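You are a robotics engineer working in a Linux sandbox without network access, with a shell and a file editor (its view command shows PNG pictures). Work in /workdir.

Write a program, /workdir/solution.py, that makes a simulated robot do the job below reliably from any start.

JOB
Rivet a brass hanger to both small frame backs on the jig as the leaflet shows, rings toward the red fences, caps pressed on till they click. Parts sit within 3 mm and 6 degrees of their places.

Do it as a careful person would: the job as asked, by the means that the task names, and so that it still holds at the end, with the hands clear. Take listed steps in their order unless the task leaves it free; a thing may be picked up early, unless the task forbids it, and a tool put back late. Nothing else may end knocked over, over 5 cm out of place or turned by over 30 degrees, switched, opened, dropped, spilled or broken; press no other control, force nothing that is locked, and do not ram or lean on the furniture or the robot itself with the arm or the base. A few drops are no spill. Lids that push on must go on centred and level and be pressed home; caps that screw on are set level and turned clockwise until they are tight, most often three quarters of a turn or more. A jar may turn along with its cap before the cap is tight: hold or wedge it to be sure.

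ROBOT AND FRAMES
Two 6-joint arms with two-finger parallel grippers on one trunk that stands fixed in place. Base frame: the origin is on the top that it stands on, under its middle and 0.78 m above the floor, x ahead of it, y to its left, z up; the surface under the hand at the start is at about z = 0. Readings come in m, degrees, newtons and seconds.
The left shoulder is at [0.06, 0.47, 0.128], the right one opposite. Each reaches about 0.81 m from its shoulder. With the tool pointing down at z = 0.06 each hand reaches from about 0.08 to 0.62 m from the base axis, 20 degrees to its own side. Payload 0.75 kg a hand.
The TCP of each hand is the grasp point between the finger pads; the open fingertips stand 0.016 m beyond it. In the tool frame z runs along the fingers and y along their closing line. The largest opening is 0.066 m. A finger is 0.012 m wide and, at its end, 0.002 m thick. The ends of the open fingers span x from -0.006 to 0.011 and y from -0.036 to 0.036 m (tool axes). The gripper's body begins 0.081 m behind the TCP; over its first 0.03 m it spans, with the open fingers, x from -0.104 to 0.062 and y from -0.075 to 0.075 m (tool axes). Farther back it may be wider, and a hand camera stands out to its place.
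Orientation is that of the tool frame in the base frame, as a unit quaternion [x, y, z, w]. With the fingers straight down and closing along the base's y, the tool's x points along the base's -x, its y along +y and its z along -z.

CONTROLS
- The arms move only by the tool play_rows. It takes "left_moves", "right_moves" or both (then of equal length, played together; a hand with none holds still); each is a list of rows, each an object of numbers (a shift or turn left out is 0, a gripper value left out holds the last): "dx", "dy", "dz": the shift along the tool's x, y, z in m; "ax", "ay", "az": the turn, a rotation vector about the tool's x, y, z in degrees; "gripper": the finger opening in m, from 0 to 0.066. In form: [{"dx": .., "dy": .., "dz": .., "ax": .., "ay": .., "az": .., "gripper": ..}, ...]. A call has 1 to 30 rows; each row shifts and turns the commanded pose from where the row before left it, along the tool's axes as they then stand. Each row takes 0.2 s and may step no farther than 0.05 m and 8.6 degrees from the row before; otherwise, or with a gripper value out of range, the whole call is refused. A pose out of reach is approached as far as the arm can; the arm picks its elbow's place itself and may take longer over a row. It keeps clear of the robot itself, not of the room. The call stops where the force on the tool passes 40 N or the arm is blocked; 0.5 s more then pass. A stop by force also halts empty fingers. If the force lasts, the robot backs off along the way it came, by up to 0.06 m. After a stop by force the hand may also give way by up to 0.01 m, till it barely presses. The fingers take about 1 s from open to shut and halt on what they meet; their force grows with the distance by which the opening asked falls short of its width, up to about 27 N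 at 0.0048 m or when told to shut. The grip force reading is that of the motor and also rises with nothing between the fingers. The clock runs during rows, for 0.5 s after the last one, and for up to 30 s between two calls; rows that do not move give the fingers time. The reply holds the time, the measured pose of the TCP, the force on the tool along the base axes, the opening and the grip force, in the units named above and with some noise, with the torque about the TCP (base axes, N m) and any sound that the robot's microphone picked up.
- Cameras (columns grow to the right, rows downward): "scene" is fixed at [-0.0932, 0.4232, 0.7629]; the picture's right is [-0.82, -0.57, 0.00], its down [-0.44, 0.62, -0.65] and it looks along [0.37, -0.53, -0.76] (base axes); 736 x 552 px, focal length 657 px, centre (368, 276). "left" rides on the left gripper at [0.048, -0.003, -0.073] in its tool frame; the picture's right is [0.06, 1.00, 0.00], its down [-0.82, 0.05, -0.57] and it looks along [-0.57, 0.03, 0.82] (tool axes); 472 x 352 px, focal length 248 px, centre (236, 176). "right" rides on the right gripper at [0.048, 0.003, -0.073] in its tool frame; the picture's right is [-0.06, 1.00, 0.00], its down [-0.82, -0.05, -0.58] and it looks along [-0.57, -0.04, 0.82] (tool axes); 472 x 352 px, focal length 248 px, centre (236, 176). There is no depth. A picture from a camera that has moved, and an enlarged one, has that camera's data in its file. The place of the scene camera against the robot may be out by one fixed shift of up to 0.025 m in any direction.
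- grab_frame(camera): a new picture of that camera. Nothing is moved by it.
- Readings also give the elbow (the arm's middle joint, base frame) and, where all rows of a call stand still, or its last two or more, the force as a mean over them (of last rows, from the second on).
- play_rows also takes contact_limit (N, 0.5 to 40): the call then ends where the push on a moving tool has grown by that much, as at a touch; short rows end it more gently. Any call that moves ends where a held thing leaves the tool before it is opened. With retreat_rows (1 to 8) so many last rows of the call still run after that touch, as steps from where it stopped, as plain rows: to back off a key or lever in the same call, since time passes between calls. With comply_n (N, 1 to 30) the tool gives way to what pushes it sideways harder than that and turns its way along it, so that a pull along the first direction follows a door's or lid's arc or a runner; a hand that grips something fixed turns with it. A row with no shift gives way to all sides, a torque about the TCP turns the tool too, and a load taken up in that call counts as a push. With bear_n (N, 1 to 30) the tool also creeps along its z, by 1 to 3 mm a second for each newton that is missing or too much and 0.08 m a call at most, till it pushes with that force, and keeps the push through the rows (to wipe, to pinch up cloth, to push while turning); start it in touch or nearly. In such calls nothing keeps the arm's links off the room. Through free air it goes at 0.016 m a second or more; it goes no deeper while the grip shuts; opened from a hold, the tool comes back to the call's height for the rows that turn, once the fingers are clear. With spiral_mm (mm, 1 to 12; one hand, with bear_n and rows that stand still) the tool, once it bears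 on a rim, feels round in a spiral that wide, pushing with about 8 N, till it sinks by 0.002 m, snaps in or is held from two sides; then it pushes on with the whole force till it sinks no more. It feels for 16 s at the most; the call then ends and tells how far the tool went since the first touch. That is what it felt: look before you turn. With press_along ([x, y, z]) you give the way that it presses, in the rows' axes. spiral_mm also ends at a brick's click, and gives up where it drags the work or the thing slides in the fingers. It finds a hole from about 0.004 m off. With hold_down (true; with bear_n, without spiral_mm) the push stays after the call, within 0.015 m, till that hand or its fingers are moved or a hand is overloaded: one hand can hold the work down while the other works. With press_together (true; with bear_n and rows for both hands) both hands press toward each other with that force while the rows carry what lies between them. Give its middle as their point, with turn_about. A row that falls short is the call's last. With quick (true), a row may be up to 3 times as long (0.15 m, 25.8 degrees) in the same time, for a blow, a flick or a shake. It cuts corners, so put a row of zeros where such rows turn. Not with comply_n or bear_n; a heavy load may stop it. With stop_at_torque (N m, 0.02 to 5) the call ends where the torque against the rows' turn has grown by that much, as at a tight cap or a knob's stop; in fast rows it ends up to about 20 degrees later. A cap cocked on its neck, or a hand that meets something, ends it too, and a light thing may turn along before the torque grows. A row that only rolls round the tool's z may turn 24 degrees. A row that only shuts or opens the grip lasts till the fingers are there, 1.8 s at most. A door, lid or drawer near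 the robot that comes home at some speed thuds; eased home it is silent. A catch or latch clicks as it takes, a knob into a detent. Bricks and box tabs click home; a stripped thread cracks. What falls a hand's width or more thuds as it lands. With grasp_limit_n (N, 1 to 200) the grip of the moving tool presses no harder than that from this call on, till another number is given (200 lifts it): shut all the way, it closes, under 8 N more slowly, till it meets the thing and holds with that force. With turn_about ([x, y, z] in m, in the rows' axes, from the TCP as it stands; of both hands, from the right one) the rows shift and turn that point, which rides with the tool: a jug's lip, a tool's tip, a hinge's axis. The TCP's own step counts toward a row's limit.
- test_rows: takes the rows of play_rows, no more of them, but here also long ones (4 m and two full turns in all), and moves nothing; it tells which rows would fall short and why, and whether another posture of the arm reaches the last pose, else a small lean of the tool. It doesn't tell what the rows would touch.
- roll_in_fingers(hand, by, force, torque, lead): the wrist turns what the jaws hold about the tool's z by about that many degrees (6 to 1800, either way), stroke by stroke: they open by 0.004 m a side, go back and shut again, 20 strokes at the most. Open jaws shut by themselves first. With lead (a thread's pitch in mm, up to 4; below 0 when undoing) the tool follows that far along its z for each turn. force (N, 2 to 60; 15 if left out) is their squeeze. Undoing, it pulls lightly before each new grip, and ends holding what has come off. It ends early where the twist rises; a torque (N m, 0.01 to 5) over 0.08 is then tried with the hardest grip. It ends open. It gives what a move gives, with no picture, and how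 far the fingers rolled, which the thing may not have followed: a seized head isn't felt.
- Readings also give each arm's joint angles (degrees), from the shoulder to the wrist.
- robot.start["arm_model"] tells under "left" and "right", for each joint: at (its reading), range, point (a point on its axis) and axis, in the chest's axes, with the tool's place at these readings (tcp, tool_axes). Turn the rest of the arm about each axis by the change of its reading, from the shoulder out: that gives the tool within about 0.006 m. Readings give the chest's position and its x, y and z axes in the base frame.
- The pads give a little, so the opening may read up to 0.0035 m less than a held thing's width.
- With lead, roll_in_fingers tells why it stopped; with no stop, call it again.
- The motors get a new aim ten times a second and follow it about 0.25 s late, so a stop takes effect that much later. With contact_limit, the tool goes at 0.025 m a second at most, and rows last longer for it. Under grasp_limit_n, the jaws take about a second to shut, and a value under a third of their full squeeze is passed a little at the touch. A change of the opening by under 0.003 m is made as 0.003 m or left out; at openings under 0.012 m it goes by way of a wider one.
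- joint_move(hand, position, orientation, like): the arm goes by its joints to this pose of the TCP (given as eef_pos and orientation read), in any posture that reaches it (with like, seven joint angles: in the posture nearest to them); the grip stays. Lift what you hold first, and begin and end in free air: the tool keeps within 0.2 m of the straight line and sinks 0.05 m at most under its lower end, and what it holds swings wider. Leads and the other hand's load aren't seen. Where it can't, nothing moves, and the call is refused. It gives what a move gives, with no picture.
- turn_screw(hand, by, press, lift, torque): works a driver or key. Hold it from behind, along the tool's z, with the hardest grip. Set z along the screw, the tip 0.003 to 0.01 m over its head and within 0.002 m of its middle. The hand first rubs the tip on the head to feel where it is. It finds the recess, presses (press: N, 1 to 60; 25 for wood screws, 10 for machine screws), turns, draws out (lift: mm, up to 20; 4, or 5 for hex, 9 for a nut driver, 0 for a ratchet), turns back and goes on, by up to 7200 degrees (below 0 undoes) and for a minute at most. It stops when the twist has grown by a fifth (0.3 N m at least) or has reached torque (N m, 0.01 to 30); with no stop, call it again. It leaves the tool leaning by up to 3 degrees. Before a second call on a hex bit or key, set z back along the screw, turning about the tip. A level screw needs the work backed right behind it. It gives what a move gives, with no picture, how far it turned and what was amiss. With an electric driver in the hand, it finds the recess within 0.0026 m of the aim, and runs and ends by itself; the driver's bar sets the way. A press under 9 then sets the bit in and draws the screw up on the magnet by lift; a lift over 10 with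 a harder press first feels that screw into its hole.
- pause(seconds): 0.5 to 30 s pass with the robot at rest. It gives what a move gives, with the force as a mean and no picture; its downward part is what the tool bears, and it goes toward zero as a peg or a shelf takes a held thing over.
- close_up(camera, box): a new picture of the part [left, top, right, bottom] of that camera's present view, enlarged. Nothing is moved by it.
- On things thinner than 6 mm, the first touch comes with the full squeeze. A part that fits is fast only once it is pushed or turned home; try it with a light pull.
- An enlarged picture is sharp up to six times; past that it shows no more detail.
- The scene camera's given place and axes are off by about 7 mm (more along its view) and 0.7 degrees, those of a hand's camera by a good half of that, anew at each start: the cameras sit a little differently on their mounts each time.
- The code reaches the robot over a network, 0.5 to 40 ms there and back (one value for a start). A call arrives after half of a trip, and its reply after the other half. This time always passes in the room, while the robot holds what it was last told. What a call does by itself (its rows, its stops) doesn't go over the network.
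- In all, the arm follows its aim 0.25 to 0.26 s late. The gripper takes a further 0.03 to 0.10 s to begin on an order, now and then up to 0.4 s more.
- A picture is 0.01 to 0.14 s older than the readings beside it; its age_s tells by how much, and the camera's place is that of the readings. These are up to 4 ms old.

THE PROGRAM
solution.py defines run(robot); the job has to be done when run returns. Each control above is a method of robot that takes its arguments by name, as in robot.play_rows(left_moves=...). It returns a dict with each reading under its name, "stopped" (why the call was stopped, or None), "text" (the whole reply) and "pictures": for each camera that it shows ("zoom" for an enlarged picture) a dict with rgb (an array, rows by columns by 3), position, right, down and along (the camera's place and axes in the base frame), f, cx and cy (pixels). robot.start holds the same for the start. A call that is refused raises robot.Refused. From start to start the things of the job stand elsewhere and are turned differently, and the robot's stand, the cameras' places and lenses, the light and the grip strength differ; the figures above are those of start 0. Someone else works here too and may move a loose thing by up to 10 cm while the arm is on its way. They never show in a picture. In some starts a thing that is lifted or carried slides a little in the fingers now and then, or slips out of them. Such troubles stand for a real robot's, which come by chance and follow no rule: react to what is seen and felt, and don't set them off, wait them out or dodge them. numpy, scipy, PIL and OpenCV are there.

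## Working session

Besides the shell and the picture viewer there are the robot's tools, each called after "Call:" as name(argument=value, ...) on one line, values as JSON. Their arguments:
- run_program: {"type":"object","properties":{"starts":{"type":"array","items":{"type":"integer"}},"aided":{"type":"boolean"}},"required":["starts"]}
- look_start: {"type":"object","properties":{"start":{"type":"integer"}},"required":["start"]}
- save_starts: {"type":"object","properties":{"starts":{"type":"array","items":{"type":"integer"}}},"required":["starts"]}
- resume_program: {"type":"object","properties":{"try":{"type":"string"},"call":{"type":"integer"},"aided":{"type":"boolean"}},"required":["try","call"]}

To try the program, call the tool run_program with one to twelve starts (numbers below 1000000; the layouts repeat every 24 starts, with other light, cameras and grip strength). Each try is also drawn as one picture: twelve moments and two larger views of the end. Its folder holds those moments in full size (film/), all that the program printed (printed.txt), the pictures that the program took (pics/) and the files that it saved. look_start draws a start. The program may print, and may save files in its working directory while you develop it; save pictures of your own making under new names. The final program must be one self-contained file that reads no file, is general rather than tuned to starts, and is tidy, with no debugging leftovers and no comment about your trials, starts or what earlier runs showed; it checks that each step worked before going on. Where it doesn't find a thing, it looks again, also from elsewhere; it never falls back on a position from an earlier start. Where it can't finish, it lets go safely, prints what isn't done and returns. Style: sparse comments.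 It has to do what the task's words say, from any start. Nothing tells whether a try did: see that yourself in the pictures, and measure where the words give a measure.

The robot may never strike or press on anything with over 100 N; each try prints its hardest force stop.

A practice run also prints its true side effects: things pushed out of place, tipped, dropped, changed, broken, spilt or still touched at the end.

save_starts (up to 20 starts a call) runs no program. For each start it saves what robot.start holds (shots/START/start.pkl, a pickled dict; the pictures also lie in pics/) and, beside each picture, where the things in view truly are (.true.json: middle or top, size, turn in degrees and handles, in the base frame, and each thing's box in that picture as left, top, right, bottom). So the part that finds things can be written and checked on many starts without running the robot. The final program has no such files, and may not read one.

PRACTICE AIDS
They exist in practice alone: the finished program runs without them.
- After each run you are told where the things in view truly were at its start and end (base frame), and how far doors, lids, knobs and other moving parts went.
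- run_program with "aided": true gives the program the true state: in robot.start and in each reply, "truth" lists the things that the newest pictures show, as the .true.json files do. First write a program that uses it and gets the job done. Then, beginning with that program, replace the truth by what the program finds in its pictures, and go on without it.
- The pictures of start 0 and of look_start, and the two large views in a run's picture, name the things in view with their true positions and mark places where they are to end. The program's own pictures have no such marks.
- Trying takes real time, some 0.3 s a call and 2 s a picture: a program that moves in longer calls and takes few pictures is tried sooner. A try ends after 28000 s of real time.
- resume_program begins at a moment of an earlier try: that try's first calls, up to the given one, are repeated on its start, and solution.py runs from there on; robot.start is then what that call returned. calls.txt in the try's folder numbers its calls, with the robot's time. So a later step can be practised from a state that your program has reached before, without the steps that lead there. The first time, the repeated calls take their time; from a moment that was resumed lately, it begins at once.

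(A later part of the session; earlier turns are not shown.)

```bash
cd /workdir; cat dev/arm.py dev/plan.py
```

```text
class Trouble(Exception):
    """A step did not work out."""


def gap(A, B):
    return np.concatenate([B[:3, 3] - A[:3, 3], rotvec(B[:3, :3] @ A[:3, :3].T)])


def between(A, B, step, swing):
    e = gap(A, B)
    n = int(max(1, np.ceil(np.linalg.norm(e[:3]) / step), np.ceil(np.linalg.norm(e[3:]) / swing)))
    return [pose(rot(t * e[3:]) @ A[:3, :3], A[:3, 3] + t * e[:3]) for t in np.arange(1, n + 1) / n]


def shifted(T, d):
    return pose(T[:3, :3], T[:3, 3] + d)


def tip_at(R, P, point=TIP):
    return pose(R, P - R @ point)


def facing(yaw, lean=0.0, roll=0.0):
    """Tool axes: down, leaning by so many degrees toward the heading yaw, rolled about the fingers."""
    return turn(Z, yaw) @ turn(Y, 180 - lean) @ turn(Z, roll)


class Kinematics:
    def __init__(self, start, side):
        model = start["arm_model"][side]
        self.used = [i for i, (lo, hi) in enumerate(model["range"]) if hi > lo]
        chest = pose(np.eye(3), start["chest position"])
        self.at = np.radians(model["at"])[self.used]
        self.limits = np.radians(model["range"])[self.used]
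        self.axes = unit(np.array(model["axis"])[self.used])
        self.points = apply(chest, np.array(model["point"])[self.used])
        u, _, vt = np.linalg.svd(np.array(model["tool_axes"]).T)
        self.tool = chest @ pose(u @ vt, model["tcp"])
        self.skew = np.array([np.cross(np.eye(3), a) for a in self.axes])

    def chain(self, q):
        R, p, axes, points = np.eye(3), np.zeros(3), [], []
        for a, c, K, d in zip(self.axes, self.points, self.skew, q - self.at):
            axes.append(R @ a)
            points.append(R @ c + p)
            R = R @ (np.eye(3) + np.sin(d) * K + (1 - np.cos(d)) * K @ K)
            p = points[-1] - R @ c
        return np.array(axes), np.array(points), pose(R, p) @ self.tool

    def forward(self, q):
        return self.chain(q)[2]

    def jacobian(self, q):
        axes, points, T = self.chain(q)
        return np.vstack([np.cross(axes, T[:3, 3] - points).T, axes.T]), T

    def inverse(self, T, q):
        for _ in range(40):
            J, now = self.jacobian(q)
            e = gap(now, T)
            if np.abs(e).max() < 1e-6:
                return q
            step = np.linalg.solve(J.T @ J + 1e-6 * np.eye(6), J.T @ e)
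            q = q + step * min(1, 0.4 / np.abs(step).max())
        return None

    def allows(self, q, margin=0.05):
        return bool(np.all((q > self.limits[:, 0] + margin) & (q < self.limits[:, 1] - margin)))


class Arm:
    """One arm, in the frame of the jig. Its joints stick, so commands lead by a learnt dead band."""

    def __init__(self, robot, side):
        self.robot, self.side = robot, side
        self.sign = 1 if side == "left" else -1
        self.kin = Kinematics(robot.start, side)
        self.base = self.stand = np.eye(4)
        self.load = None
        self.offsets, self.errors, self.sightings = np.zeros(6), np.zeros(18), []
        self.read(robot.start)
        self.aim = self.kin.forward(self.q)
        self.lens = View(robot.start["pictures"][side])
        self.mount = self.given_mount = inv(self.aim) @ self.lens.T
        self.band = np.radians([0.1, 0.5, 0.25, 0.1, 0.1, 0.1])
        self.doubt = np.array([np.diag(np.radians([0.3, b]) ** 2) for b in (0.05, 0.2, 0.1, 0.05, 0.05, 0.05)])

    def read(self, reply):
        self.reply = reply
        get = lambda name: reply[f"{self.side}_{name}"]
        q = np.radians(get("joint angles"))[self.kin.used]
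        J, T = self.kin.jacobian(q)
        e = gap(T, pose(Rotation.from_quat(get("orientation")).as_matrix(), get("eef_pos")))
        weight = vec(15, 15, 15, 1, 1, 1)
        A = np.vstack([J * weight[:, None], np.eye(6)])
        self.q = q + np.linalg.lstsq(A, np.r_[e * weight, np.zeros(6)], rcond=None)[0]
        self.force = np.array(reply.get(f"{self.side}_mean force", get("force")))
        self.width = get("gripper_width")

    def tool(self, q=None):
        return self.base @ self.kin.forward((self.q if q is None else q) + self.offsets)

    def solve(self, T, near=None):
        q = self.kin.inverse(inv(self.base) @ T, (self.q if near is None else near) + self.offsets)
        return q - self.offsets if q is not None and self.kin.allows(q - self.offsets) else None

    def posture(self, T):
        """The joint angles for a pose, with the elbow up and the wrist bent away from its dead centre."""
        local = inv(self.base) @ T
        wrist = apply(local, (0, 0, -0.2)) - self.kin.points[0]
        heading = -self.sign * np.arctan2(wrist[1], wrist[0])
        for roll in (0, 1.5, -1.5):
            q = self.kin.inverse(local, vec(heading, 0.1, 1.4, roll, 1.4, 0))
            if q is not None:
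                q = (q + np.pi) % (2 * np.pi) - np.pi
                if q[4] < 0:
                    q[3:] = q[3] - np.copysign(np.pi, q[3]), -q[4], q[5] - np.copysign(np.pi, q[5])
                if self.kin.allows(q - self.offsets, 0.09) and q[4] > 0.25:
                    return q - self.offsets
        return None

    def rise(self, q, by):
        path = [q]
        for P in between(self.tool(q), shifted(self.tool(q), by * Z), 0.02, 1) if by > 0 else []:
            q = self.solve(P, q)
            if q is None or q[4] < 0.15:
                break
            path.append(q)
        return path

    def send(self, aims, grip=None, **options):
        rows, poses = [], [self.aim]
        for q in aims:
            for T in between(poses[-1], self.kin.forward(q), 0.048, 0.145):
                D = inv(poses[-1]) @ T
                values = np.r_[D[:3, 3], np.degrees(rotvec(D[:3, :3]))].round(8).tolist()
                rows.append(dict(zip(("dx", "dy", "dz", "ax", "ay", "az"), values)))
                poses.append(T)
        if grip is not None:
            rows[0]["gripper"] = float(grip)
        for i in range(0, len(rows), 30):
            self.read(self.robot.play_rows(**{f"{self.side}_moves": rows[i:i + 30]}, **options))
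            self.aim = poses[min(i + 30, len(rows))]
            if self.reply["stopped"]:
                self.aim = self.kin.forward(self.q)
                self.doubt[:, 0, 0] += np.radians(1) ** 2
                return False
        return True

    def follow(self, path, grip=None, free=True):
        """Run through joint positions; free says that nothing is touched, so the miss is all friction."""
        start = last = self.q
        before = ([start] + path)[-2]
        if np.abs(path[-1] - before).max() > 0.03:
            path = path[:-1] + [before + t * (path[-1] - before) for t in (0.6, 0.9, 1)]
        aims, way = [], np.zeros(6)
        for q in path:
            moving = np.abs(q - last) > 1e-4
            way = np.where(moving, np.sign(q - last), way)
            last = np.where(moving, q, last)
            aims.append(q + way * self.band)
        if not self.send(aims + [aims[-1]] * 3, grip):
            raise Trouble(f"the {self.side} arm was stopped: {self.reply['stopped']}")
        if free:
            self.learn(start, path[-1], way)

    def learn(self, start, goal, way):
        """Share the miss between the dead band and an error in the pose taken to be commanded."""
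        miss, drift = goal - self.q, np.zeros(6)
        keep("learn", (self.side, start, goal, self.q, way, self.band.copy()))
        if np.abs(miss).max() > 0.015:
            log("resync", self.side, np.degrees(miss))
            self.doubt[:, 0, 0] += miss ** 2
        self.doubt[:, 0, 0] += (0.01 * np.linalg.norm(goal - start)) ** 2 + np.radians(0.05) ** 2
        self.doubt[:, 1, 1] += np.radians(0.005) ** 2
        for j in np.flatnonzero(way):
            h = vec(1, way[j])
            gain = self.doubt[j] @ h / (h @ self.doubt[j] @ h + np.radians(0.08) ** 2)
            drift[j] = gain[0] * miss[j]
            self.band[j] = np.clip(self.band[j] + gain[1] * miss[j], 0, 0.03)
            self.doubt[j] -= np.outer(gain, h @ self.doubt[j])
        self.aim = self.kin.forward(self.kin.inverse(self.aim, goal) - drift)

    def line(self, T, step=0.03, start=None):
        q = self.q if start is None else start
        path = []
        for P in between(self.tool(q), T, step, 4 * step + 0.01):
            q = self.solve(P, q)
            if q is None:
                raise Trouble(f"the {self.side} arm cannot reach")
            path.append(q)
        return path

    def move(self, T, step=0.03, grip=None, free=True):
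        self.follow(self.line(T, step), grip, free)

    def poise(self, T, point, above, within):
        """Hover with a point of the tool right over where T has it; gives the joints as a function of that height.

        Small steps and reversals stick, so each try is a hop along a slope on which every joint keeps moving.
        """
        goal, P = self.line(T)[-1], apply(T, point)
        ups = [self.solve(tip_at(turn(axis, 2) @ T[:3, :3], P + 0.008 * Z, point), goal)
               for axis in unit(box_points(-np.ones(3), np.ones(3), 1.1))]
        slope = max(((q - goal) / 0.008 for q in ups if q is not None), default=None,
                    key=lambda s: np.min(np.abs(s / self.band.clip(0.002))[:5]))
        if slope is None:
            raise Trouble(f"the {self.side} arm cannot reach")
        at = lambda height: goal + height * slope
        for k in range(12):
            self.follow([at(above + 0.007)] * 2 + [at(above)])
            miss = apply(self.tool(), point) - P - above * Z
            if np.linalg.norm(miss * (1, 1, 0.5)) < within * (1 + k / 10):
                break
        log("poise", k, miss * 1e3, "elbow", round(np.degrees(goal[2])))
        return at

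    def grip(self, width, limit=200):
        self.read(self.robot.play_rows(**{f"{self.side}_moves": [{"gripper": float(width)}, {}, {}]},
                                       grasp_limit_n=limit))
        return self.width

    def view(self, picture):
        view = View(picture)
        view.T = self.tool() @ self.mount
        view.fingers = np.split(apply(inv(self.mount), finger_points(self.width)), 2)
        return view

    def look(self):
        return self.view(self.robot.grab_frame(camera=self.side)["pictures"][self.side])

    def zoom(self, P, radius):
        """An enlarged picture round a point."""
        C = apply(inv(self.tool() @ self.mount), P)
        size = self.lens.size
        half = np.clip(radius * self.lens.f / C[2], size[1] / 12, size[1] / 2) * size / size[1]
        middle = np.clip(self.lens.pixel(C), half, size - half)
        return self.enlarge(np.r_[middle - half, middle + half])

    def enlarge(self, box):
        box = np.round(box).astype(int).tolist()
        return self.view(self.robot.close_up(camera=self.side, box=box)["pictures"]["zoom"])

    def calibrate(self, camera, information):
        """Add one sighting of the camera's true pose and refit joint offsets, mount and stand."""
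        floor = np.diag(vec(2e-4, 2e-4, 2e-4, 1e-3, 1e-3, 1e-3) ** 2)
        weight = np.linalg.cholesky(np.linalg.inv(np.linalg.inv(information) + floor)).T
        self.sightings.append((self.q, camera, weight))
        spread = np.r_[0.01, 0.01, 0.01, 0.05, 0.05, 0.05, [0.004] * 3, [0.007] * 3, 0.02, 0.02, 0.003, 0.01, 0.01, 0.03]

        def misfit(x):
            self.offsets, self.mount, self.base = x[:6], self.given_mount @ nudge(x[6:12]), self.stand @ nudge(x[12:])
            out = [x / spread]
            for q, seen, w in self.sightings:
                D = inv(seen) @ self.tool(q) @ self.mount
                out.append(w @ np.r_[D[:3, 3], rotvec(D[:3, :3])])
            return np.concatenate(out)

        self.errors = least_squares(misfit, self.errors, loss="soft_l1", f_scale=2, x_scale=spread).x
        return np.linalg.norm(misfit(self.errors)[-6:])


def box_points(lo, hi, step):
    axes = [np.linspace(a, b, 2 + int((b - a) / step)) for a, b in zip(lo, hi)]
    P = np.stack(np.meshgrid(*axes), -1).reshape(-1, 3)
    return P[np.any((P == lo) | (P == hi), 1)]


def finger_points(width):
    back = np.r_[0:0.06:0.003, 0.06:0.09:0.008]
    half, thick = np.minimum(0.005 + 0.36 * back, 0.027), np.minimum(0.002 + 0.43 * back, 0.026)
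    return np.vstack([np.column_stack([TIP[0] + a * half, side * (width / 2 + b * thick), TIP[2] - back])
                      for side in (-1, 1) for a in (-1, -0.5, 0, 0.5, 1) for b in (0, 1)])


HAND_POINTS = np.vstack([box_points(*map(np.array, corners), 0.015) for corners in (
    ((-0.023, -0.075, -0.106), (0.023, 0.075, -0.08)), ((-0.036, -0.03, -0.19), (0.036, 0.03, -0.1)),
    ((0.04, -0.01, -0.092), (0.062, 0.01, -0.066)), ((-0.105, -0.022, -0.158), (-0.05, 0.022, -0.11)))])


def block(lo, hi):
    lo, hi = np.array(lo), np.array(hi)
    return pose(np.eye(3), (lo + hi) / 2), (hi - lo) / 2


def distance(P, solid):
    d = np.abs(apply(inv(solid[0]), P)) - solid[1]
    return np.linalg.norm(np.maximum(d, 0), axis=-1) + np.minimum(d.max(-1), 0)


class Room:
    """What the arms have to keep clear of."""

    def __init__(self, arms):
        self.arms, self.loose = arms, {}
        self.fixed = [block((-0.14, -0.34, -0.05), (0.14, 0.34, BOARD_Z)), block((-0.115, -0.13, 0), (0.115, 0.13, 0.019)),
                      (pose(turn(Y, 25), (0.245, -0.1, 0.12)), vec(0.03, 0.215, 0.155))]
        for s in (-1, 1):
            y, h = s * ANVIL_Y, ANVIL_HALF
            self.fixed += [block((-0.06, y - h, 0), (0.091, y + h, ANVIL_Z)), block((0.091, y - h, 0), (0.103, y + h, 0.058)),
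                           block((-0.06, s * STAND_Y - 0.03, 0), (0.06, s * STAND_Y + 0.03, ANVIL_Z)),
                           block((-0.025, s * POST_Y - 0.006, 0), (0.025, s * POST_Y + 0.006, 0.03))]
        self.clutter = [block((-0.11, 0.37, 0), (0.4, 0.7, 0.08)), block((0.11, -0.7, 0), (0.4, -0.39, 0.08))]

    def solids(self):
        return self.fixed + list(self.loose.values())

    def level(self, P):
        """The height of whatever lies at these places."""
        z = np.zeros(np.shape(P)[:-1])
        for T, half in self.solids():
            over = np.all(np.abs(apply(inv(T), P * vec(1, 1, 0) + T[2, 3] * Z)[..., :2]) < half[:2], -1)
            z = np.where(over, np.maximum(z, T[2, 3] + half[2]), z)
        return z

    def in_sight(self, eye, P):
        seen = np.ones(len(P), bool)
        for T, half in self.solids():
            a, b = apply(inv(T), P), apply(inv(T), eye)
            t = (np.stack([-half, half])[:, None] - a) / (b - a + 1e-12)
            seen &= np.maximum(t.min(0).max(1), 0) > np.minimum(t.max(0).min(1), 1)
        return seen

    def limbs(self, arm, q):
        joints = apply(arm.base, arm.kin.chain(q + arm.offsets)[1])
        t = np.linspace(0, 1, 10)[:, None]
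        return np.vstack([a + t * (b - a) for a, b in ((joints[1], joints[2]), (joints[2], joints[4]))])

    def hand_room(self, T, width, load=None, floor=True):
        """The hand's distance from things; without floor, from none that lie below the fingertips."""
        body, fingers = apply(T, HAND_POINTS), apply(T, finger_points(width))
        P = np.vstack([body, fingers] + ([] if load is None else [apply(T, load)]))
        low = -1 if floor else fingers[:, 2].min() + 0.001
        rooms = [distance(P if s[0][2, 3] + s[1][2] > low else body, s).min() for s in self.solids()]
        return min(rooms + [(P if floor else body)[:, 2].min()] + [distance(body, s).min() for s in self.clutter])

    def arm_room(self, arm, q):
        other = self.arms[self.arms[0] is arm]
        limbs, hand = self.limbs(arm, q), apply(arm.tool(q), HAND_POINTS[::3])
        mine = np.vstack([limbs, hand, apply(arm.tool(q), finger_points(arm.width)[::17])])
        padding = np.where(np.arange(len(mine)) < len(limbs), 0.04, 0.005)
        theirs = np.vstack([self.limbs(other, other.q), apply(other.tool(), HAND_POINTS[::3]),
                            apply(other.tool(), finger_points(other.width)[::17])])
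        apart = np.linalg.norm(mine[:, None] - theirs, axis=2) - padding[:, None] - padding
        trunk = np.linalg.norm(mine[:, :2] - arm.base[:2, 3], axis=1) - padding - np.where(mine[:, 2] < 0.08, 0.06, 0.03)
        foot = np.linalg.norm(hand[:, :2] - limbs[0, :2], axis=1) - np.interp(hand[:, 2], (0.02, 0.03, 0.09, 0.16, 0.2),
                                                                              (0.105, 0.072, 0.07, 0.05, 0))
        own = np.linalg.norm(hand[:, None] - limbs[:10], axis=2) - 0.035
        return min([gaps.min() for gaps in (apart, trunk, foot, own)]
                   + [distance(limbs, s).min() - 0.04 for s in self.fixed + self.clutter])

    def room(self, arm, q, width=None):
        return min(self.hand_room(arm.tool(q), arm.width if width is None else width, arm.load), self.arm_room(arm, q))

    def route(self, arm, T):
        """Straight up, across by the joints, straight down; as low as leaves room."""
        goal = arm.posture(T)
        if goal is None:
            return None
        now, best = arm.tool(), (0.004, None)
        for height in (0, 0.07, 0.1, 0.13, 0.16, 0.2, 0.24):
            up, down = (arm.rise(q, height - P[2, 3]) for q, P in ((arm.q, now), (goal, T)))
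            n = 2 + int(np.abs(down[-1] - up[-1]).max() / 0.07)
            across = [up[-1] + t * (down[-1] - up[-1]) for t in (1 - np.cos(np.linspace(0, np.pi, n + 1))) / 2]
            room = min(self.room(arm, q) for q in across)
            if room > best[0]:
                best = room, up[1:] + across[1:] + down[-2::-1]
            if room > 0.018:
                break
        return best[1]

    def travel(self, arm, T, grip=None):
        for _ in range(3):
            path = self.route(arm, T)
            if path is None:
                break
            arm.follow(path, grip)
            if np.linalg.norm(gap(arm.tool(), T)[:3]) < 0.012:
                return
        raise Trouble(f"no clear way for the {arm.side} hand")

    def park(self, arm):
        self.travel(arm, arm.base @ pose(facing(0), (0.26, arm.sign * 0.41, 0.22)))
```

```bash
cd /workdir; cat dev/vis.py dev/setup.py dev/search.py dev/shapes.py
```

```text
def outline(view, M):
    """Pixels, picture normals and depths of edge points (rows of point and tangent)."""
    T = inv(view.T)
    C = apply(T, M[:, :3])
    uv = view.pixel(C)
    t = unit(view.pixel(C + 1e-4 * M[:, 3:6] @ T[:3, :3].T) - uv + 1e-12)
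    return uv, t[:, ::-1] * (1, -1), C[:, 2]


def find_edges(view, M, reach):
    """The clearest colour step across each edge point, within reach pixels."""
    uv, n, depth = outline(view, M)
    s = np.arange(-reach - 1, reach + 1.01, 0.5)
    across = uv[:, None] + s[:, None] * n[:, None]
    along = n[:, None, ::-1] * (1, -1)
    profile = sum(sample(view.rgb, across + k * along) for k in (-1.2, 0, 1.2)) / 3
    change = profile[:, 2:] - profile[:, :-2]
    step = np.where(M[:, 6:].any(1)[:, None], (change * M[:, None, 6:]).sum(2), np.linalg.norm(change, axis=2))
    s = s[1:-1]
    i = np.argmax((step * np.exp(-0.5 * (s / reach) ** 2))[:, 1:-1], 1) + 1
    a, b, c = (step[np.arange(len(i)), i + k] for k in (-1, 0, 1))
    offset = s[i] + 0.5 * np.clip(0.5 * (a - c) / np.minimum(a - 2 * b + c, -1e-6), -1, 1)
    seen = view.inside(uv, reach + 1) & (depth > 0.03) & (sample(view.clear(reach), uv) > 0.5)
    return uv + offset[:, None] * n, n, seen, seen & (b > 5) & (b >= np.maximum(a, c))


def fit_edges(views, model, spread, reaches):
    """Fit parameters so that model(x, view) lies on the edges seen; gives them, their information and the support."""
    x, spread = np.zeros(len(spread)), np.asarray(spread, float)
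    for reach in reaches:
        found = [find_edges(v, model(x, v), reach) for v in views]
        scale = max(0.4, reach / 5)

        def misfit(y):
            return np.concatenate([((v.project(model(y, v)[ok, :3]) - uv[ok]) * n[ok]).sum(1)
                                   for v, (uv, n, _, ok) in zip(views, found)])

        for _ in range(3):
            r = misfit(x)
            J = np.column_stack([(misfit(x + 1e-3 * d) - r) / 1e-3 for d in np.diag(spread)])
            w = 1 / (1 + (r / scale) ** 2) / (2 * scale) ** 2
            H = J.T * w @ J + np.eye(len(x))
            x = x - spread * np.linalg.solve(H, J.T @ (w * r) + x / spread)
    good = np.sum(np.abs(misfit(x)) < 1)
    return x, H / np.outer(spread, spread), good / max(1, sum(f[2].sum() for f in found)), good


def carried(T, M):
    return np.hstack([apply(T, M[:, :3]), M[:, 3:6] @ T[:3, :3].T, M[:, 6:]])


def redness(view):
    smooth = cv2.GaussianBlur(view.rgb, (0, 0), 1) + 10
    return np.clip(np.log(smooth[..., 0] / smooth[..., 1]), -0.15, 0.75)


def patch(x0, x1, y0, y1, z, step):
    x, y = np.meshgrid(*(np.linspace(a, b, 2 + int((b - a) / step)) for a, b in ((x0, x1), (y0, y1))))
    return np.column_stack([x.ravel(), y.ravel(), np.full(x.size, z)])


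def jig_edges(eye):
    edges = []
    for y in (-ANVIL_Y, ANVIL_Y):
        left, right = y + ANVIL_HALF, y - ANVIL_HALF
        end = ANVIL_Z if eye[0] < 0.091 else 0.058
        edges += [segment((-0.06, right, ANVIL_Z), (0.08, right, ANVIL_Z), colour=STEEL),
                  segment((0.08, left, ANVIL_Z), (-0.06, left, ANVIL_Z), colour=STEEL),
                  segment((-0.06, left, ANVIL_Z), (-0.06, right, ANVIL_Z), 0.003, STEEL),
                  segment((0.091, right, end), (0.091, left, end), 0.003, STEEL),
                  segment((0.103, right, 0.058), (0.103, left, 0.058), 0.003, RED),
                  circle(vec(POCKET_X, y, ANVIL_Z), POCKET_R, colour=-STEEL)]
    return np.vstack(edges)


def jig_colours():
    parts = [(patch(-0.05, 0.08, -0.012, 0.012, 0.018, 0.02), 0.35), (patch(-0.1, -0.09, -0.11, 0.11, 0.018, 0.03), 0.35),
             (patch(-0.13, -0.12, -0.12, 0.12, BOARD_Z, 0.03), -0.15)]
    for y in (-ANVIL_Y, ANVIL_Y):
        parts += [(patch(0.094, 0.1, y - 0.023, y + 0.023, 0.058, 0.006), 0.75),
                  (patch(-0.055, 0.08, y - 0.022, y + 0.022, ANVIL_Z, 0.02), -0.05)]
    red = np.concatenate([np.full(len(P), value) for P, value in parts])
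    return np.vstack([P for P, _ in parts]), red


def best_pose(view, poses):
    """Of these poses of the jig in the camera's frame, the one whose colours agree best with the picture."""
    P, red = jig_colours()
    image, clear, scores = redness(view), view.clear(2), []
    for block in np.array_split(poses, 1 + len(poses) // 3000):
        uv = view.pixel(P @ block[:, :3, :3].transpose(0, 2, 1) + block[:, None, :3, 3])
        seen = view.inside(uv) * sample(clear, uv)
        scores.append((seen * (0.06 - np.minimum((sample(image, uv) - red) ** 2, 0.15))).sum(1))
    return poses[np.argmax(np.concatenate(scores))]


def find_jig(view):
    grid = np.stack(np.meshgrid(np.arange(0.15, 0.55, 0.008), np.arange(-0.3, 0.3, 0.008)), -1).reshape(-1, 2)
    poses = np.concatenate([np.tile(pose(turn(Z, a), (0, 0, 0)), (len(grid), 1, 1)) for a in range(-30, 31, 5)])
    poses[:, :2, 3] = np.tile(grid, (len(poses) // len(grid), 1))
    return view.T @ best_pose(view, inv(view.T) @ poses)


def sight_jig(arm, rough):
    """Locate the hand's camera against the jig and add that to the arm's calibration."""
    view = arm.look()
    if rough:
        tilts = np.radians(np.stack(np.meshgrid(*[np.arange(-10, 10.1, 1)] * 2, np.arange(-8, 8.1, 2)), -1).reshape(-1, 3))
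        poses = np.tile(np.eye(4), (len(tilts), 1, 1))
        poses[:, :3, :3] = rot(tilts)
        view.T = inv(best_pose(view, poses @ inv(view.T)))
    start, edges = view.T, jig_edges(view.T[:3, 3])
    model = lambda x, v: carried(start @ inv(nudge(x)) @ inv(start), edges)
    x, information, support, count = fit_edges([view], model, [0.02] * 3 + [0.1] * 3, (12, 10, 8, 6, 4, 3, 2, 2))
    if support < 0.6 or count < 80:
        return False
    miss = arm.calibrate(start @ nudge(x), information)
    log("sight", arm.side, round(support, 2), count, "miss", round(miss, 1), "move", gap(start, start @ nudge(x))[:3] * 1e3)
    return True


def aimed(arm, R, target, reach):
    """The tool pose with axes R whose camera has the target in its free upper part, reach away."""
    sight = arm.mount[:3, :3] @ unit(vec(0, -0.38, 1))
    return pose(R, target - R @ (arm.mount[:3, 3] + reach * sight))


def locate(robot, room):
    left, right = room.arms
    for arm, x, y in ((right, 0.27, -0.1), (left, 0.27, 0.08), (right, 0.35, -0.15), (right, 0.2, -0.1)):
        for each in room.arms:
            each.base = each.stand = np.eye(4)
            T = pose(facing(0), (x, y, 0.25) if each is arm else (0.26, each.sign * 0.41, 0.25))
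            each.move(T, grip=0.066)
        arm.base = arm.stand = inv(find_jig(arm.look()))
        if sight_jig(arm, True):
            return arm
    raise Trouble("the jig is not to be seen")


def calibrate(room, arm):
    s = arm.sign
    for yaw, lean, roll, y, reach in ((-90, 12, -90, 0.02, 0.27), (-90, 5, -20, 0.02, 0.24), (-60, 0, -110, 0.03, 0.2),
                                      (0, 0, 0, 0.064, 0.17), (-10, 35, 0, 0.02, 0.22), (-25, 70, -90, 0.03, 0.26),
                                      (-140, 25, -140, 0.02, 0.22), (-90, 35, 0, 0.0, 0.22)):
        R = facing(s * yaw, lean, s * roll)
        for T in (aimed(arm, R, vec(0.02, s * (y + more), ANVIL_Z), reach) for more in (0, 0.03, 0.06)):
            if room.route(arm, T) is not None and room.room(arm, arm.posture(T)) > 0.025:
                room.travel(arm, T)
                sight_jig(arm, len(arm.sightings) < 3)
                break
        else:
            log("skip", yaw, lean, roll)
    if len(arm.sightings) < 4:
        raise Trouble(f"the {arm.side} camera does not find the jig")
    log(arm.side, "offsets", np.degrees(arm.errors[:6]), "mount", arm.errors[6:9] * 1e3, np.degrees(arm.errors[9:12]),
        "base", inv(arm.base)[:3, 3] * 1e3, np.degrees(rotvec(arm.base[:3, :3])), "band", np.degrees(arm.band))


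def prepare(robot):
    room = Room([Arm(robot, "left"), Arm(robot, "right")])
    first = locate(robot, room)
    second = room.arms[room.arms[0] is first]
    second.base = first.base
    calibrate(room, first)
    room.park(first)
    second.base = second.stand = first.base
    calibrate(room, second)
    room.park(second)
    return room


class Survey:
    """Looks over the bench bit by bit, always where most of the likely places are still unseen."""

    def __init__(self, room, likely):
        self.room = room
        P = patch(-0.27, 0.27, -0.49, 0.49, 0, 0.0125)
        P[:, 2] = room.level(P) + 0.005
        self.cells = P[P[:, 2] < 0.07]
        self.weight = likely(self.cells) * np.where(self.cells[:, 2] < 0.02, 1, 0.1)
        self.barred = set()

    def covered(self, arm, camera, sight):
        C = apply(inv(camera), self.cells)
        u, v = (arm.lens.pixel(C) / arm.lens.size).T
        return sight & (np.abs(u - 0.5) < 0.47) & (v > 0.04) & (v < np.where(np.abs(u - 0.5) < 0.13, 0.46, 0.31))

    def next(self, arm):
        options = []
        for eye in patch(-0.2, 0.16, -0.4, 0.4, 0.26, 0.055):
            if arm.sign * eye[1] < -0.06:
                continue
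            away = np.linalg.norm((self.cells - eye)[:, :2], axis=1)
            sight = (away < 0.2) & self.room.in_sight(eye, self.cells)
            for yaw in range(0, 360, 45):
                for lean in (-10, 10):
                    T = pose(facing(yaw, lean), eye - facing(yaw, lean) @ arm.mount[:3, 3])
                    key = (arm.side, *eye, yaw, lean)
                    if key not in self.barred:
                        options.append((self.weight @ self.covered(arm, T @ arm.mount, sight), key, T, sight))
        for _, key, T, sight in sorted(options, key=lambda o: -o[0]):
            self.barred.add(key)
            q = arm.posture(T)
            if q is not None and self.room.room(arm, q) > 0.025 and self.room.route(arm, T) is not None:
                self.room.travel(arm, T, grip=OPEN)
                self.weight[self.covered(arm, arm.tool() @ arm.mount, sight)] *= 0.02
                w, h = arm.lens.size / 2
                return [arm.enlarge((x, 0, x + w * 1.06, h * 1.06)) for x in (0, w * 0.94)]
        raise Trouble(f"the {arm.side} hand has nowhere left to look from")


class Turned:
    """A part with a round outline. Its rims are radius and height in mm, and whether the rim is sharp."""

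    def __init__(self, name, rims, waist, lying, topples):
        self.name, self.lying, self.topples = name, lying, topples
        self.profile, self.sharp = np.array(rims)[:, :2] / 1000, [rim[2] for rim in rims]
        self.middle, self.radius, self.grain = vec(0, 0, self.profile[-1, 1] / 2), 0.011, 1.7e-4
        self.waist = self.profile[waist:waist + 2]
        self.rims = [circle(vec(0, 0, z), r, 2 * int(4 + 3000 * r)) for r, z in self.profile]
        self.points = np.vstack(self.rims)[:, :3]

    def edges(self, T, eye):
        """The sharp rims in sight and the silhouette."""
        rows = [np.column_stack([rim, np.full(len(rim), sharp)]) for rim, sharp in zip(self.rims, self.sharp)]
        eye = apply(inv(T), eye)
        rho, toward = np.hypot(*eye[:2]), np.arctan2(eye[1], eye[0])
        for (r0, z0), (r1, z1) in zip(self.profile, self.profile[1:]):
            ratio = (r0 + (eye[2] - z0) * (r1 - r0) / (z1 - z0)) / rho if z1 - z0 > 0.0012 else 1
            for a in (toward + np.arccos(ratio), toward - np.arccos(ratio)) if abs(ratio) < 0.999 else ():
                out = vec(np.cos(a), np.sin(a), 0)
                side = segment(r0 * out + z0 * Z, r1 * out + z1 * Z, 0.001 * np.linalg.norm(eye) / rho)
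                rows.append(np.column_stack([side, np.ones(len(side))]))
        M = np.vstack(rows)
        steps = np.outer((1, -1), np.geomspace(3e-4, 0.016, 12))[..., None, None]
        ray = M[:, :3] + steps * unit(eye - M[:, :3])
        within = np.interp(ray[..., 2], *self.profile.T[::-1], -1, -1) - np.hypot(ray[..., 0], ray[..., 1])
        before, behind = within.max(1) > 3e-5
        return carried(T, M[~before & (~behind | (M[:, 9] > 0)), :9])

    def rests(self):
        """The poses in which it can lie at the origin."""
        tilts = [(self.lying, a) for a in range(0, 360, 10)] + [(0, 0)] + [(180, 0)] * (self.lying == 90)
        return [self.resting(turn(Z, a) @ turn(Y, tilt)) for tilt, a in tilts]

    def resting(self, R):
        return pose(R, -R @ self.middle * (1, 1, 0) - (self.points @ R[2]).min() * Z)


RIVET = Turned("rivet", [(6.1, 0, 1), (7, 0.7, 0), (7, 1.7, 1), (3, 1.7, 1), (3, 12.8, 0), (1.9, 14.5, 1)], 3, 110, 40)
CAP = Turned("cap", [(3.35, 0, 1), (7.1, 0, 1), (7.1, 7.6, 0), (5.95, 9.4, 1), (3, 10, 0)], 1, 90, 35)


def shrunk(view, k):
    small = copy.copy(view)
    small.size = np.round(view.size * min(1, k))
    k = small.size[0] / view.size[0]
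    small.f, small.c = view.f * k, (view.c + 0.5) * k - 0.5
    small.rgb = cv2.resize(view.rgb, tuple(small.size.astype(int)), interpolation=cv2.INTER_AREA)
    return small


def edge_field(view):
    """Sharp edges as vectors of their doubled angle; soft shading and shadows drop out."""
    image = cv2.GaussianBlur(view.rgb, (0, 0), 0.7)
    gx, gy = (cv2.Sobel(image, cv2.CV_32F, *d) / 8 for d in ((1, 0), (0, 1)))
    power = (gx * gx + gy * gy).sum(2) + 1e-6
    ridge = np.maximum(np.sqrt(power) - cv2.GaussianBlur(np.sqrt(power), (0, 0), 2.5), 0) ** 2
    weight = ridge / (ridge + 1 + 2 * np.percentile(power, 25)) * view.clear(1) / power
    return np.dstack([(gx * gx - gy * gy).sum(2), (2 * gx * gy).sum(2)]) * weight[..., None]


def field_of(view, grain, blur):
    """The view with its edge field in place of colours, at no finer than grain pixels a radian."""
    field = shrunk(view, grain / view.f)
    field.rgb = cv2.GaussianBlur(edge_field(field), (0, 0), blur)
    return field


def agreement(field, shape, T):
    uv, n, _ = outline(field, shape.edges(T, field.T[:3, 3]))
    seen = field.inside(uv) * sample(field.clear(1), uv)
    return (sample(field.rgb, uv) * doubled(n)).sum(1) @ seen / max(seen.sum(), 0.4 * len(seen))


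def doubled(n):
    return np.column_stack([n[:, 0] ** 2 - n[:, 1] ** 2, 2 * n.prod(1)]).astype(np.float32)


def match(view, shape, guesses, span):
    """Each guessed pose shifted level, by up to span, to where it follows the edges best; best first."""
    coarse = 2.6 * shape.grain
    grain = np.median([apply(inv(view.T), T[:3, 3])[2] for T in guesses]) / coarse
    field = field_of(view, 2 * grain, 0.5)
    field.rgb = cv2.GaussianBlur(field.rgb, (0, 0), 0.6 * field.f / grain)
    field = shrunk(field, grain / field.f)
    n, found = int(span / coarse * min(1, field.f / grain)) + 1, []
    padded = np.pad(field.rgb, ((2 * n + 1,) * 2,) * 2 + ((0, 0),))
    windows = np.lib.stride_tricks.sliding_window_view(padded, (2 * n + 1,) * 2, (0, 1))
    for T in guesses:
        uv, normal, _ = outline(field, shape.edges(T, view.T[:3, 3]))
        u, v = np.clip(np.round(uv).astype(int) + n + 1, 0, np.array(windows.shape[1::-1]) - 1).T
        score = np.tensordot(doubled(normal), windows[v, u], 2) / len(u)
        C = apply(T, shape.middle)
        shift = np.array(np.unravel_index(score.argmax(), score.shape))[::-1] - n
        found.append((score.max(), shifted(T, field.on_level(field.project(C) + shift, C[2]) - C)))
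    return sorted(found, key=lambda f: -f[0])


def refine(view, shape, T, spread, reaches):
    """Fit a part's pose to a picture; spread is how far it may shift and turn about its middle."""
    C = apply(T, shape.middle)
    change = lambda x: pose(np.eye(3), C) @ nudge(x) @ pose(np.eye(3), -C)
    for stage in (reaches[:-2], reaches[-2:]):
        edges = shape.edges(T, view.T[:3, 3])
        T = change(fit_edges([view], lambda x, v: carried(change(x), edges), spread, stage)[0]) @ T
    return T


def recognise(view, shape, guesses, span, spread=(0.002, 0.002, 0.003, 0.03, 0.03, 0.15)):
    """The best fitting pose near the guesses, and how well it agrees with the picture (0 to 1)."""
    rough = match(view, shape, guesses, span)
    view = shrunk(view, apply(inv(view.T), rough[0][1][:3, 3])[2] / shape.grain / view.f)
    field = field_of(view, view.f, 0.7)
    fits = [refine(view, shape, T, spread, (4, 3, 2, 2)) for _, T in rough[:8]]
    return max(((agreement(field, shape, T), T) for T in fits), key=lambda f: f[0])
```

```bash
cd /workdir; cat dev/small.py dev/backs.py dev/x4.py; cat tools/lib.py tools/watch.py tools/lg.sh; cat /tmp/t10.py /tmp/t12.py
```

```text
class Ring:
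    """A round edge, such as the rim of a pocket."""

    def __init__(self, radius):
        self.middle, self.radius, self.grain, self.rim = np.zeros(3), 0.011, 1.7e-4, circle(np.zeros(3), radius, 60)

    def edges(self, T, eye):
        return carried(T, self.rim)


POCKET = Ring(0.0078)
LEVEL = (0.002, 0.002, 0.0002, 1e-5, 1e-5, 1e-5)


def tilt(T):
    return np.degrees(np.arccos(np.clip(T[2, 2], -1, 1)))


def strain(room, arm, T, width, margin):
    """How awkward a pose is for precise work, 0 at best; None where it will not do."""
    free = room.hand_room(T, width, floor=False)
    q = arm.posture(T) if free > margin else None
    if q is None or q[2] < 0.6 or arm.solve(shifted(T, 0.035 * Z), q) is None or room.arm_room(arm, q) < 0.005:
        return None
    intrusion = -min(distance(apply(T, finger_points(width)), s).min() for s in room.clutter)
    return (max(0, 1 - free / 0.008) ** 2 * 3 + max(0, 1 - q[2]) * 2 + max(0, 0.6 - q[4]) * 2
            + 0.05 * abs(q[5]) + 15 * max(0, intrusion))


def pinch(shape, T, R):
    """The tool pose with axes R whose fingertips best cover the waist of a part at T, and how well (0 to 1)."""
    (radius, s0), (_, s1) = shape.waist
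    P, lying = apply(T, shape.points), abs(T[2, 2]) < 0.7
    waist = apply(T, np.outer(np.linspace(s0, s1, 12), Z))
    wider = P[np.hypot(*shape.points[:, :2].T) > radius + 0.001]
    lowest = P[:, 2].min() + (0.0025 if not lying else 0.0015 if radius > 0.005 else 0) + 0.005 * abs(R[2, 0])
    ahead, heights = np.meshgrid(np.arange(-0.008, 0.0081, 0.0005), lowest + np.arange(0, 0.006, 0.0005))
    tips = waist.mean(0) * (1, 1, 0) + np.outer(ahead, np.cross(R[:, 1], Z)) + np.outer(heights, Z)

    def depth(points):
        x, _, z = np.moveaxis((points - tips[:, None]) @ R, -1, 0)
        return np.minimum(-z, 0.005 - 0.36 * z - np.abs(x))

    cover = np.sqrt(np.clip(depth(waist) / 0.006, 0, 1)).mean(1)
    if len(wider):
        cover *= depth(wider).max(1) < -0.0022
    return tip_at(R, tips[cover.argmax()]), cover.max()


def opening(shape):
    return 2 * shape.waist[0, 0] + 0.011


def heading(v):
    return np.degrees(np.arctan2(v[1], v[0]))


def grasps(room, arm, shape, T):
    """Ways to take a part, best first; one that is not upright is taken so that the wrist can right it."""
    lying, options = abs(T[2, 2]) < 0.7, []
    for yaw in heading(T[:3, 2]) + vec(0, 180, -15, 15, 165, 195) if lying else range(0, 360, 15):
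        for lean in range(-45, 46, 5):
            R = facing(yaw, lean)
            G, cover = pinch(shape, T, R)
            if cover < 0.15 or not lying and lean % 10 and abs(lean) < 45:
                continue
            eye = (shifted(G, 0.01 * Z) @ arm.mount)[:3, 3]
            cost = strain(room, arm, G, opening(shape), 0.0015)
            if cost is not None and room.in_sight(eye, apply(T, shape.middle)[None])[0]:
                slant = np.degrees(np.arccos(np.clip(-R[:, 2] @ T[:3, 2], -1, 1)))
                options.append((cost + slant / 30 + max(0, 0.5 - cover) * 4 + 8 * abs(R[:, 1] @ T[:3, 2]), yaw, lean))
    return sorted(options)


def watch(arm, shape, T, span, spread=(0.002, 0.002, 0.003, 0.03, 0.03, 0.15)):
    view = arm.zoom(apply(T, shape.middle), 1.1 * shape.radius + span)
    score, T = recognise(view, shape, [T], span, spread)
    keep_view("watch", view, (getattr(shape, "name", "pocket"), T, score))
    return score, T


def in_hand(arm, shape, H):
    """The pose of the held part in the tool's frame, as it is seen now."""
    score, T = watch(arm, shape, arm.tool() @ H, 0.003, (0.002, 0.002, 0.002, 0.1, 0.1, 0.1))
    seen = inv(arm.tool()) @ T
    log("in hand", round(score, 2), "width", arm.width, gap(H, seen)[:3] * 1e3, np.degrees(gap(H, seen)[3:]))
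    if score < 0.15 or arm.width < 2 * shape.waist[0, 0] - 0.003:
        raise Trouble(f"the {shape.name} is not in the hand")
    return seen


def pick(room, arm, shape, T, yaw, lean):
    """Take a small part; gives its pose in the tool's frame."""
    R = facing(yaw, lean)
    room.travel(arm, shifted(pinch(shape, T, R)[0], 0.022 * Z), grip=opening(shape))
    score, seen = watch(arm, shape, T, 0.006)
    log("pick", arm.side, shape.name, round(tilt(T)), round(yaw), lean, "seen", round(score, 2), gap(T, seen)[:3] * 1e3)
    if abs(T[2, 2]) < 0.7:
        R = turn(Z, heading(seen[:3, 2]) - heading(T[:3, 2])) @ R
    at = arm.poise(pinch(shape, seen, R)[0], TIP, 0.004, 8e-4)
    arm.follow([at(0.002), at(-0.0012 if shape is RIVET and abs(T[2, 2]) < 0.7 else 0)], free=False)
    score, T = watch(arm, shape, seen, 0.003)
    log("at", round(score, 2), gap(seen, T)[:3] * 1e3, "hand", gap(arm.tool(at(0)), arm.tool())[:3] * 1e3)
    if abs(arm.grip(0, 15) + 0.001 - 2 * shape.waist[0, 0]) > 0.002:
        release(arm, opening(shape))
        raise Trouble(f"the fingers missed the {shape.name}'s waist")
    H, waist = inv(arm.tool()) @ T, shape.waist[:, 1].mean() * Z
    H = tip_at(rot(np.cross(Y, H[:3, 2]) * H[1, 2]) @ H[:3, :3], apply(H, waist) * (1, 0, 1), waist)
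    arm.load = apply(H, shape.points[::7])
    arm.move(shifted(arm.tool(), 0.025 * Z), 0.01)
    return in_hand(arm, shape, H)


def release(arm, width):
    arm.grip(width)
    arm.load = None
    arm.move(shifted(arm.tool(), 0.022 * Z), 0.008)


def upright_hold(room, arm, shape, H, P):
    """The tool axes that stand a held part upright at P with the least strain."""
    level = rot(np.cross(H[:3, 2], Z) * np.radians(tilt(H)) / max(1e-9, np.hypot(*H[:2, 2])))
    options = [(strain(room, arm, tip_at(R, P, H[:3, 3]), opening(shape), 0.0003), R)
               for R in (turn(Z, yaw) @ level for yaw in range(0, 360, 15))]
    return min((o for o in options if o[0] is not None), key=lambda o: o[0], default=(None, None))[1]


def set_aright(room, arm, shape, H, spots):
    """Put a held part down as nearly upright as the wrist allows, or else lying so that the next grip can right it."""
    options, width = [], opening(shape)
    for P, yaw, lean in itertools.product(spots, range(0, 360, 15), range(-60, 61, 10)):
        R = facing(yaw, lean)
        T = pose(R, np.zeros(3)) @ H
        stands = tilt(T) < shape.topples
        if not stands and abs(tilt(T) - shape.lying) > 20:
            continue
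        low = min(apply(T, shape.points)[:, 2].min(), (finger_points(width) @ R[2]).min())
        G = pose(R, P + (0.0008 - low) * Z - apply(T, shape.middle) * (1, 1, 0))
        rest = shifted(shape.resting(np.eye(3) if stands else turn(Z, heading(T[:3, 2])) @ turn(Y, shape.lying)), P)
        cost = strain(room, arm, G, width, 0.0003)
        if cost is not None and not stands:
            again = pinch(shape, rest, facing(yaw, 40 * np.sign(-facing(yaw, 90)[:, 2] @ T[:3, 2])))[0]
            more = strain(room, arm, again, width, 0.0003)
            cost += 8 + (5 if more is None else more)
        if cost is not None:
            options.append((cost + abs(tilt(T) - tilt(rest)) / 15, G, rest))
    if not options:
        raise Trouble(f"no way to turn the {shape.name} over")
    _, G, rest = min(options, key=lambda o: o[0])
    room.travel(arm, shifted(G, 0.015 * Z))
    at = arm.poise(G, TIP, 0.003, 0.001)
    arm.follow([at(0.001), at(0)], free=False)
    log("aright", round(tilt(arm.tool() @ H)), rest[:3, 3], gap(G, arm.tool())[:3] * 1e3)
    release(arm, width)
    return rest


def sight_target(room, arm, R, H, shape, T):
    """Hover with the held part to one side of its target; gives the target's pose as seen."""
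    aside = unit((R @ X) * (1, 1, 0))
    room.travel(arm, tip_at(R, T[:3, 3] + 0.018 * Z - 0.013 * aside, H[:3, 3]))
    score, seen = watch(arm, shape, T, 0.004, LEVEL if shape is POCKET else (0.002, 0.002, 0.001, 0.05, 0.05, 1e-5))
    log("target", round(score, 2), gap(T, seen)[:3] * 1e3)
    if score < 0.25:
        raise Trouble("the target is not to be seen")
    return seen


def seat_rivet(room, arm, H, y):
    rim = pose(np.eye(3), (POCKET_X, y, ANVIL_Z))
    R = upright_hold(room, arm, RIVET, H, rim[:3, 3])
    if R is None:
        raise Trouble("the pocket is out of reach")
    rim = sight_target(room, arm, R, H, POCKET, rim)
    H = in_hand(arm, RIVET, H)
    arm.move(tip_at(R, rim[:3, 3] + 0.009 * Z, H[:3, 3]), 0.01)
    for _ in range(4):
        at = arm.poise(tip_at(R, rim[:3, 3], H[:3, 3]), H[:3, 3], 0.002, 5e-4)
        arm.follow([at(0), at(-0.002), at(-0.003)], free=False)
        off = apply(arm.tool(), H[:3, 3]) - rim[:3, 3]
        log("down", off * 1e3, arm.force)
        if np.hypot(*off[:2]) < 0.001 and off[2] < -0.0005:
            break
    release(arm, opening(RIVET))
    score, T = watch(arm, RIVET, shifted(rim, -0.002 * Z), 0.003, (0.002, 0.002, 0.001, 0.15, 0.15, 1e-5))
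    log("after", round(score, 2), (T[:3, 3] - rim[:3, 3]) * 1e3, round(tilt(T), 1))
    return T


class Back:
    """A frame back: the origin is the middle of its underside, x points to the end with the hole."""

    name, middle, radius, grain = "frame back", vec(0, 0, 0.003), 0.1, 5e-4
    points = box_points(vec(-0.09, -0.05, 0), vec(0.09, 0.05, 0.003), 0.012)

    def edges(self, T, eye):
        eye, corners = apply(inv(T), eye), [vec(-0.09, -0.05, 0), vec(0.09, -0.05, 0), vec(0.09, 0.05, 0), vec(-0.09, 0.05, 0)]
        rows = [circle(vec(POCKET_X, 0, 0.003), 0.0035, 16)]
        for a, b in zip(corners, corners[1:] + corners):
            top = 0.003 * Z * (np.cross(b - a, eye - a)[2] > 0)
            rows.append(segment(a + top, b + top, 0.004))
        return carried(T, np.vstack(rows))


BACK = Back()


def pinch_axes(yaw, roll, slope):
    """Tool axes that lie in a back which slopes down toward +x, with the closing line across its faces."""
    return turn(Y, slope) @ facing(yaw, 90, roll)


def run(robot):
    robot = Recorder(robot)
    room = prepare(robot)
    for s in (-1, 1):
        room.loose[s] = block((-0.09, s * STAND_Y - 0.05, 0.04), (0.09, s * STAND_Y + 0.05, 0.051))
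        room.loose["h", s] = block((-0.026, s * POST_Y - 0.016, 0.012), (0.026, s * POST_Y + 0.016, 0.03))
    for arm in room.arms:
        s = arm.sign
        try:
            for o, P in true_things(robot, "press rivet")[:2]:
                if s * P[1] < 0:
                    continue
                room.travel(arm, aimed(arm, facing(-s * 40), P, 0.2))
                A = P * (1, 1, 0) + (0.012 if P[2] > 0.012 else 0) * Z
                score, T = recognise(arm.zoom(P, 0.02), RIVET, [shifted(r, A) for r in RIVET.rests()], 0.01)
                for _ in range(4):
                    t = time.time()
                    _, yaw, lean = grasps(room, arm, RIVET, T)[0]
                    log("plan", time.time() - t)
                    H = pick(room, arm, RIVET, T, yaw, lean)
                    if tilt(T) < 20:
                        seat_rivet(room, arm, H, s * ANVIL_Y)
                        break
                    T = set_aright(room, arm, RIVET, H, [vec(0, s * STAND_Y, 0.051), vec(-0.02, s * ANVIL_Y, ANVIL_Z)])
                    score, T = recognise(arm.zoom(T[:3, 3], 0.025), RIVET, [shifted(r, T[:3, 3]) for r in RIVET.rests()], 0.012)
                    log("rest", score, tilt(T))
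            room.park(arm)
        except Exception:
            log(traceback.format_exc())
import os,pickle,json,sys
from PIL import Image
for f in os.environ.get('MODS','geo const arm vis').split():
    exec(compile(open(f'/workdir/dev/{f}.py').read(),f'/workdir/dev/{f}.py','exec'))
np.set_printoptions(precision=2, suppress=True, linewidth=200)
log=print
def loadpic(path):
    path=path.replace('.png','')
    c=json.load(open(path+'.json')); c['rgb']=np.array(Image.open(path+'.png').convert('RGB')); return c
def draw(view,Ms,scale=1,cols=((0,255,255),(255,0,255),(255,255,0),(0,255,0))):
    im=cv2.resize(view.rgb.astype(np.uint8),None,fx=scale,fy=scale,interpolation=cv2.INTER_CUBIC)
    for M,col in zip(Ms,cols*9):
        for u in view.project(np.atleast_2d(M)[:,:3]):
            if abs(u).max()<1e4: cv2.circle(im,tuple((((u+.5)*scale-.5)*16).round().astype(int)),12,col,-1,cv2.LINE_AA,4)
    return im
def sheet(ims,out='/tmp/a.png',cols=3,w=None):
    if w: ims=[cv2.resize(i,(w,int(i.shape[0]*w/i.shape[1])),interpolation=cv2.INTER_AREA) for i in ims]
    H=max(i.shape[0] for i in ims);W=max(i.shape[1] for i in ims)
    M=np.zeros((H*((len(ims)+cols-1)//cols),W*cols,3),np.uint8)
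    for k,i in enumerate(ims): M[k//cols*H:k//cols*H+i.shape[0],k%cols*W:k%cols*W+i.shape[1]]=i
    Image.fromarray(M).save(out)
def unpickle(path):
    out=[]
    with open(path,'rb') as f:
        while True:
            try: out.append(pickle.load(f))
            except EOFError: return out
def kept(run,name): return [(n,t) for n,k,t in unpickle(f'/workdir/runs/{run}/kept.pkl') if k==name]
_P={}
def picfile(run,n):
    import glob
    if run not in _P:
        R=unpickle(f'/workdir/runs/{run}/record.pkl')
        calls=[i for i in range(1,len(R)) if R[i][2].get('pictures')]
        files=[f for f in sorted(glob.glob(f'/workdir/runs/{run}/pics/*.png'),key=lambda f:int(f.split('/')[-1].split('_')[0])) if '/000_' not in f]
        if len(files)!=len(calls): print('mismatch',len(files),len(calls))
        _P[run]=dict(zip(calls,files))
    return _P[run][n]
def kview(run,n,d):
    v=View.__new__(View); v.__dict__.update(d)
    v.rgb=np.array(Image.open(picfile(run,n)).convert('RGB'),np.float32) if d['rgb'] is None else cv2.imdecode(d['rgb'],1).astype(np.float32); return v
def offline(s,jx=None):
    class Rb: start=pickle.load(open(f'/workdir/shots/{s}/start.pkl','rb'))
    room=Room([Arm(Rb,'left'),Arm(Rb,'right')])
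    for a in room.arms:
        a.base=pose(np.eye(3),(-(jx or (0.335 if s in(7,9,12,19) else 0.285)),0.06,0))
        a.q=a.posture(a.base @ pose(facing(0), (0.26, a.sign * 0.41, 0.22)))
    return room
keep=lambda *a:None
keep_view=keep
import os; os.environ['MODS']=os.environ.get('MODS','geo const arm vis plan shapes small')
exec(open('/workdir/tools/lib.py').read())
S={getattr(v,'name',None):v for v in list(globals().values()) if hasattr(v,'edges') and not isinstance(v,type)}; S['pocket']=POCKET
ims=[]
for a in sys.argv[1:]:
    run,*rng=a.split(':'); lo,hi=(map(int,rng) if rng else (0,9999))
    for n,k,t in unpickle(f'/workdir/runs/{run}/kept.pkl'):
        if k=='watch' and lo<=n<=hi:
            d,(name,T,sc)=t; v=kview(run,n,d)
            im=draw(v,[S[name].edges(T,v.T[:3,3])] if name in S else [],1)
            cv2.putText(im,f'{run[4:]} {n} {sc:.2f}',(5,20),0,.7,(255,255,255),2); ims.append(im)
sheet(ims[:20],cols=4,w=440)
#!/bin/bash
r=$1; shift
for s in "$@"; do echo "== $s"; grep -v "sight \|resync\|offsets\|skip\|^  File\|^    \|^Traceback\|^$" /workdir/runs/${r}_start$s/log.txt | cut -c1-200; done
import os; os.environ['MODS']='geo const arm vis plan setup shapes small'
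exec(open('/workdir/tools/lib.py').read())
def mk(st):
    room=offline(st)
    for s in (-1, 1):
        room.loose[s] = block((-0.09, s * STAND_Y - 0.05, 0.04), (0.09, s * STAND_Y + 0.05, 0.051))
        room.loose["h", s] = block((-0.026, s * POST_Y - 0.016, 0.012), (0.026, s * POST_Y + 0.016, 0.03))
    return room
if __name__=='__main__':
    room=mk(11); arm=room.arms[0]
    T=shifted(RIVET.resting(turn(Z,80)@turn(Y,110)),(-.131,.377,0))
    for c,yaw,lean in grasps(room,arm,RIVET,T)[:6]:
        G=shifted(pinch(RIVET,T,facing(yaw,lean))[0],.022*Z); q=arm.posture(G)
        print(c,yaw,lean,np.degrees(q),room.hand_room(G,.017),room.arm_room(arm,q),room.route(arm,G) is not None,[round(room.room(arm,p),3) for p in arm.rise(q,.2)])
    room=mk(0); arm=room.arms[1]; P=vec(-.101,-.368,.005)
    G=aimed(arm, facing(40), P, 0.2); print(arm.posture(G), G[:3,3])
import os; os.environ['MODS']='geo const arm vis plan setup shapes small backs'
exec(open('/workdir/tools/lib.py').read())
for st in (0,7):
  room=offline(st)
  for arm in room.arms:
    s=arm.sign; out=[]
    for slope in (5,8):
      for gy in (-.035,-.02,0,.02,.035):
        for yaw in range(-50,51,10):
          for roll in (-90,90):
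            R=pinch_axes(yaw,roll,slope); r=[];qs=[]
            for y in (STAND_Y,ANVIL_Y):
              for back in (0,.03):
                G=tip_at(R,vec(-.075,s*y+gy,.076)-back*R[:,2]); q=arm.posture(G)
                if q is None: r.append(-1); continue
                body=apply(G,HAND_POINTS)
                r.append(min(room.arm_room(arm,q),body[:,2].min(),min(distance(body,b).min() for b in room.solids()+room.clutter))); qs.append(q)
            if min(r)>0.004: out.append((min(r),slope,gy,yaw,roll,np.degrees(qs[0]).round(),np.degrees(qs[2]).round()))
    print(st,arm.side,len(out))
    for o in sorted(out,key=lambda o:-o[0])[:7]: print('  ',round(o[0],4),*o[1:])
```

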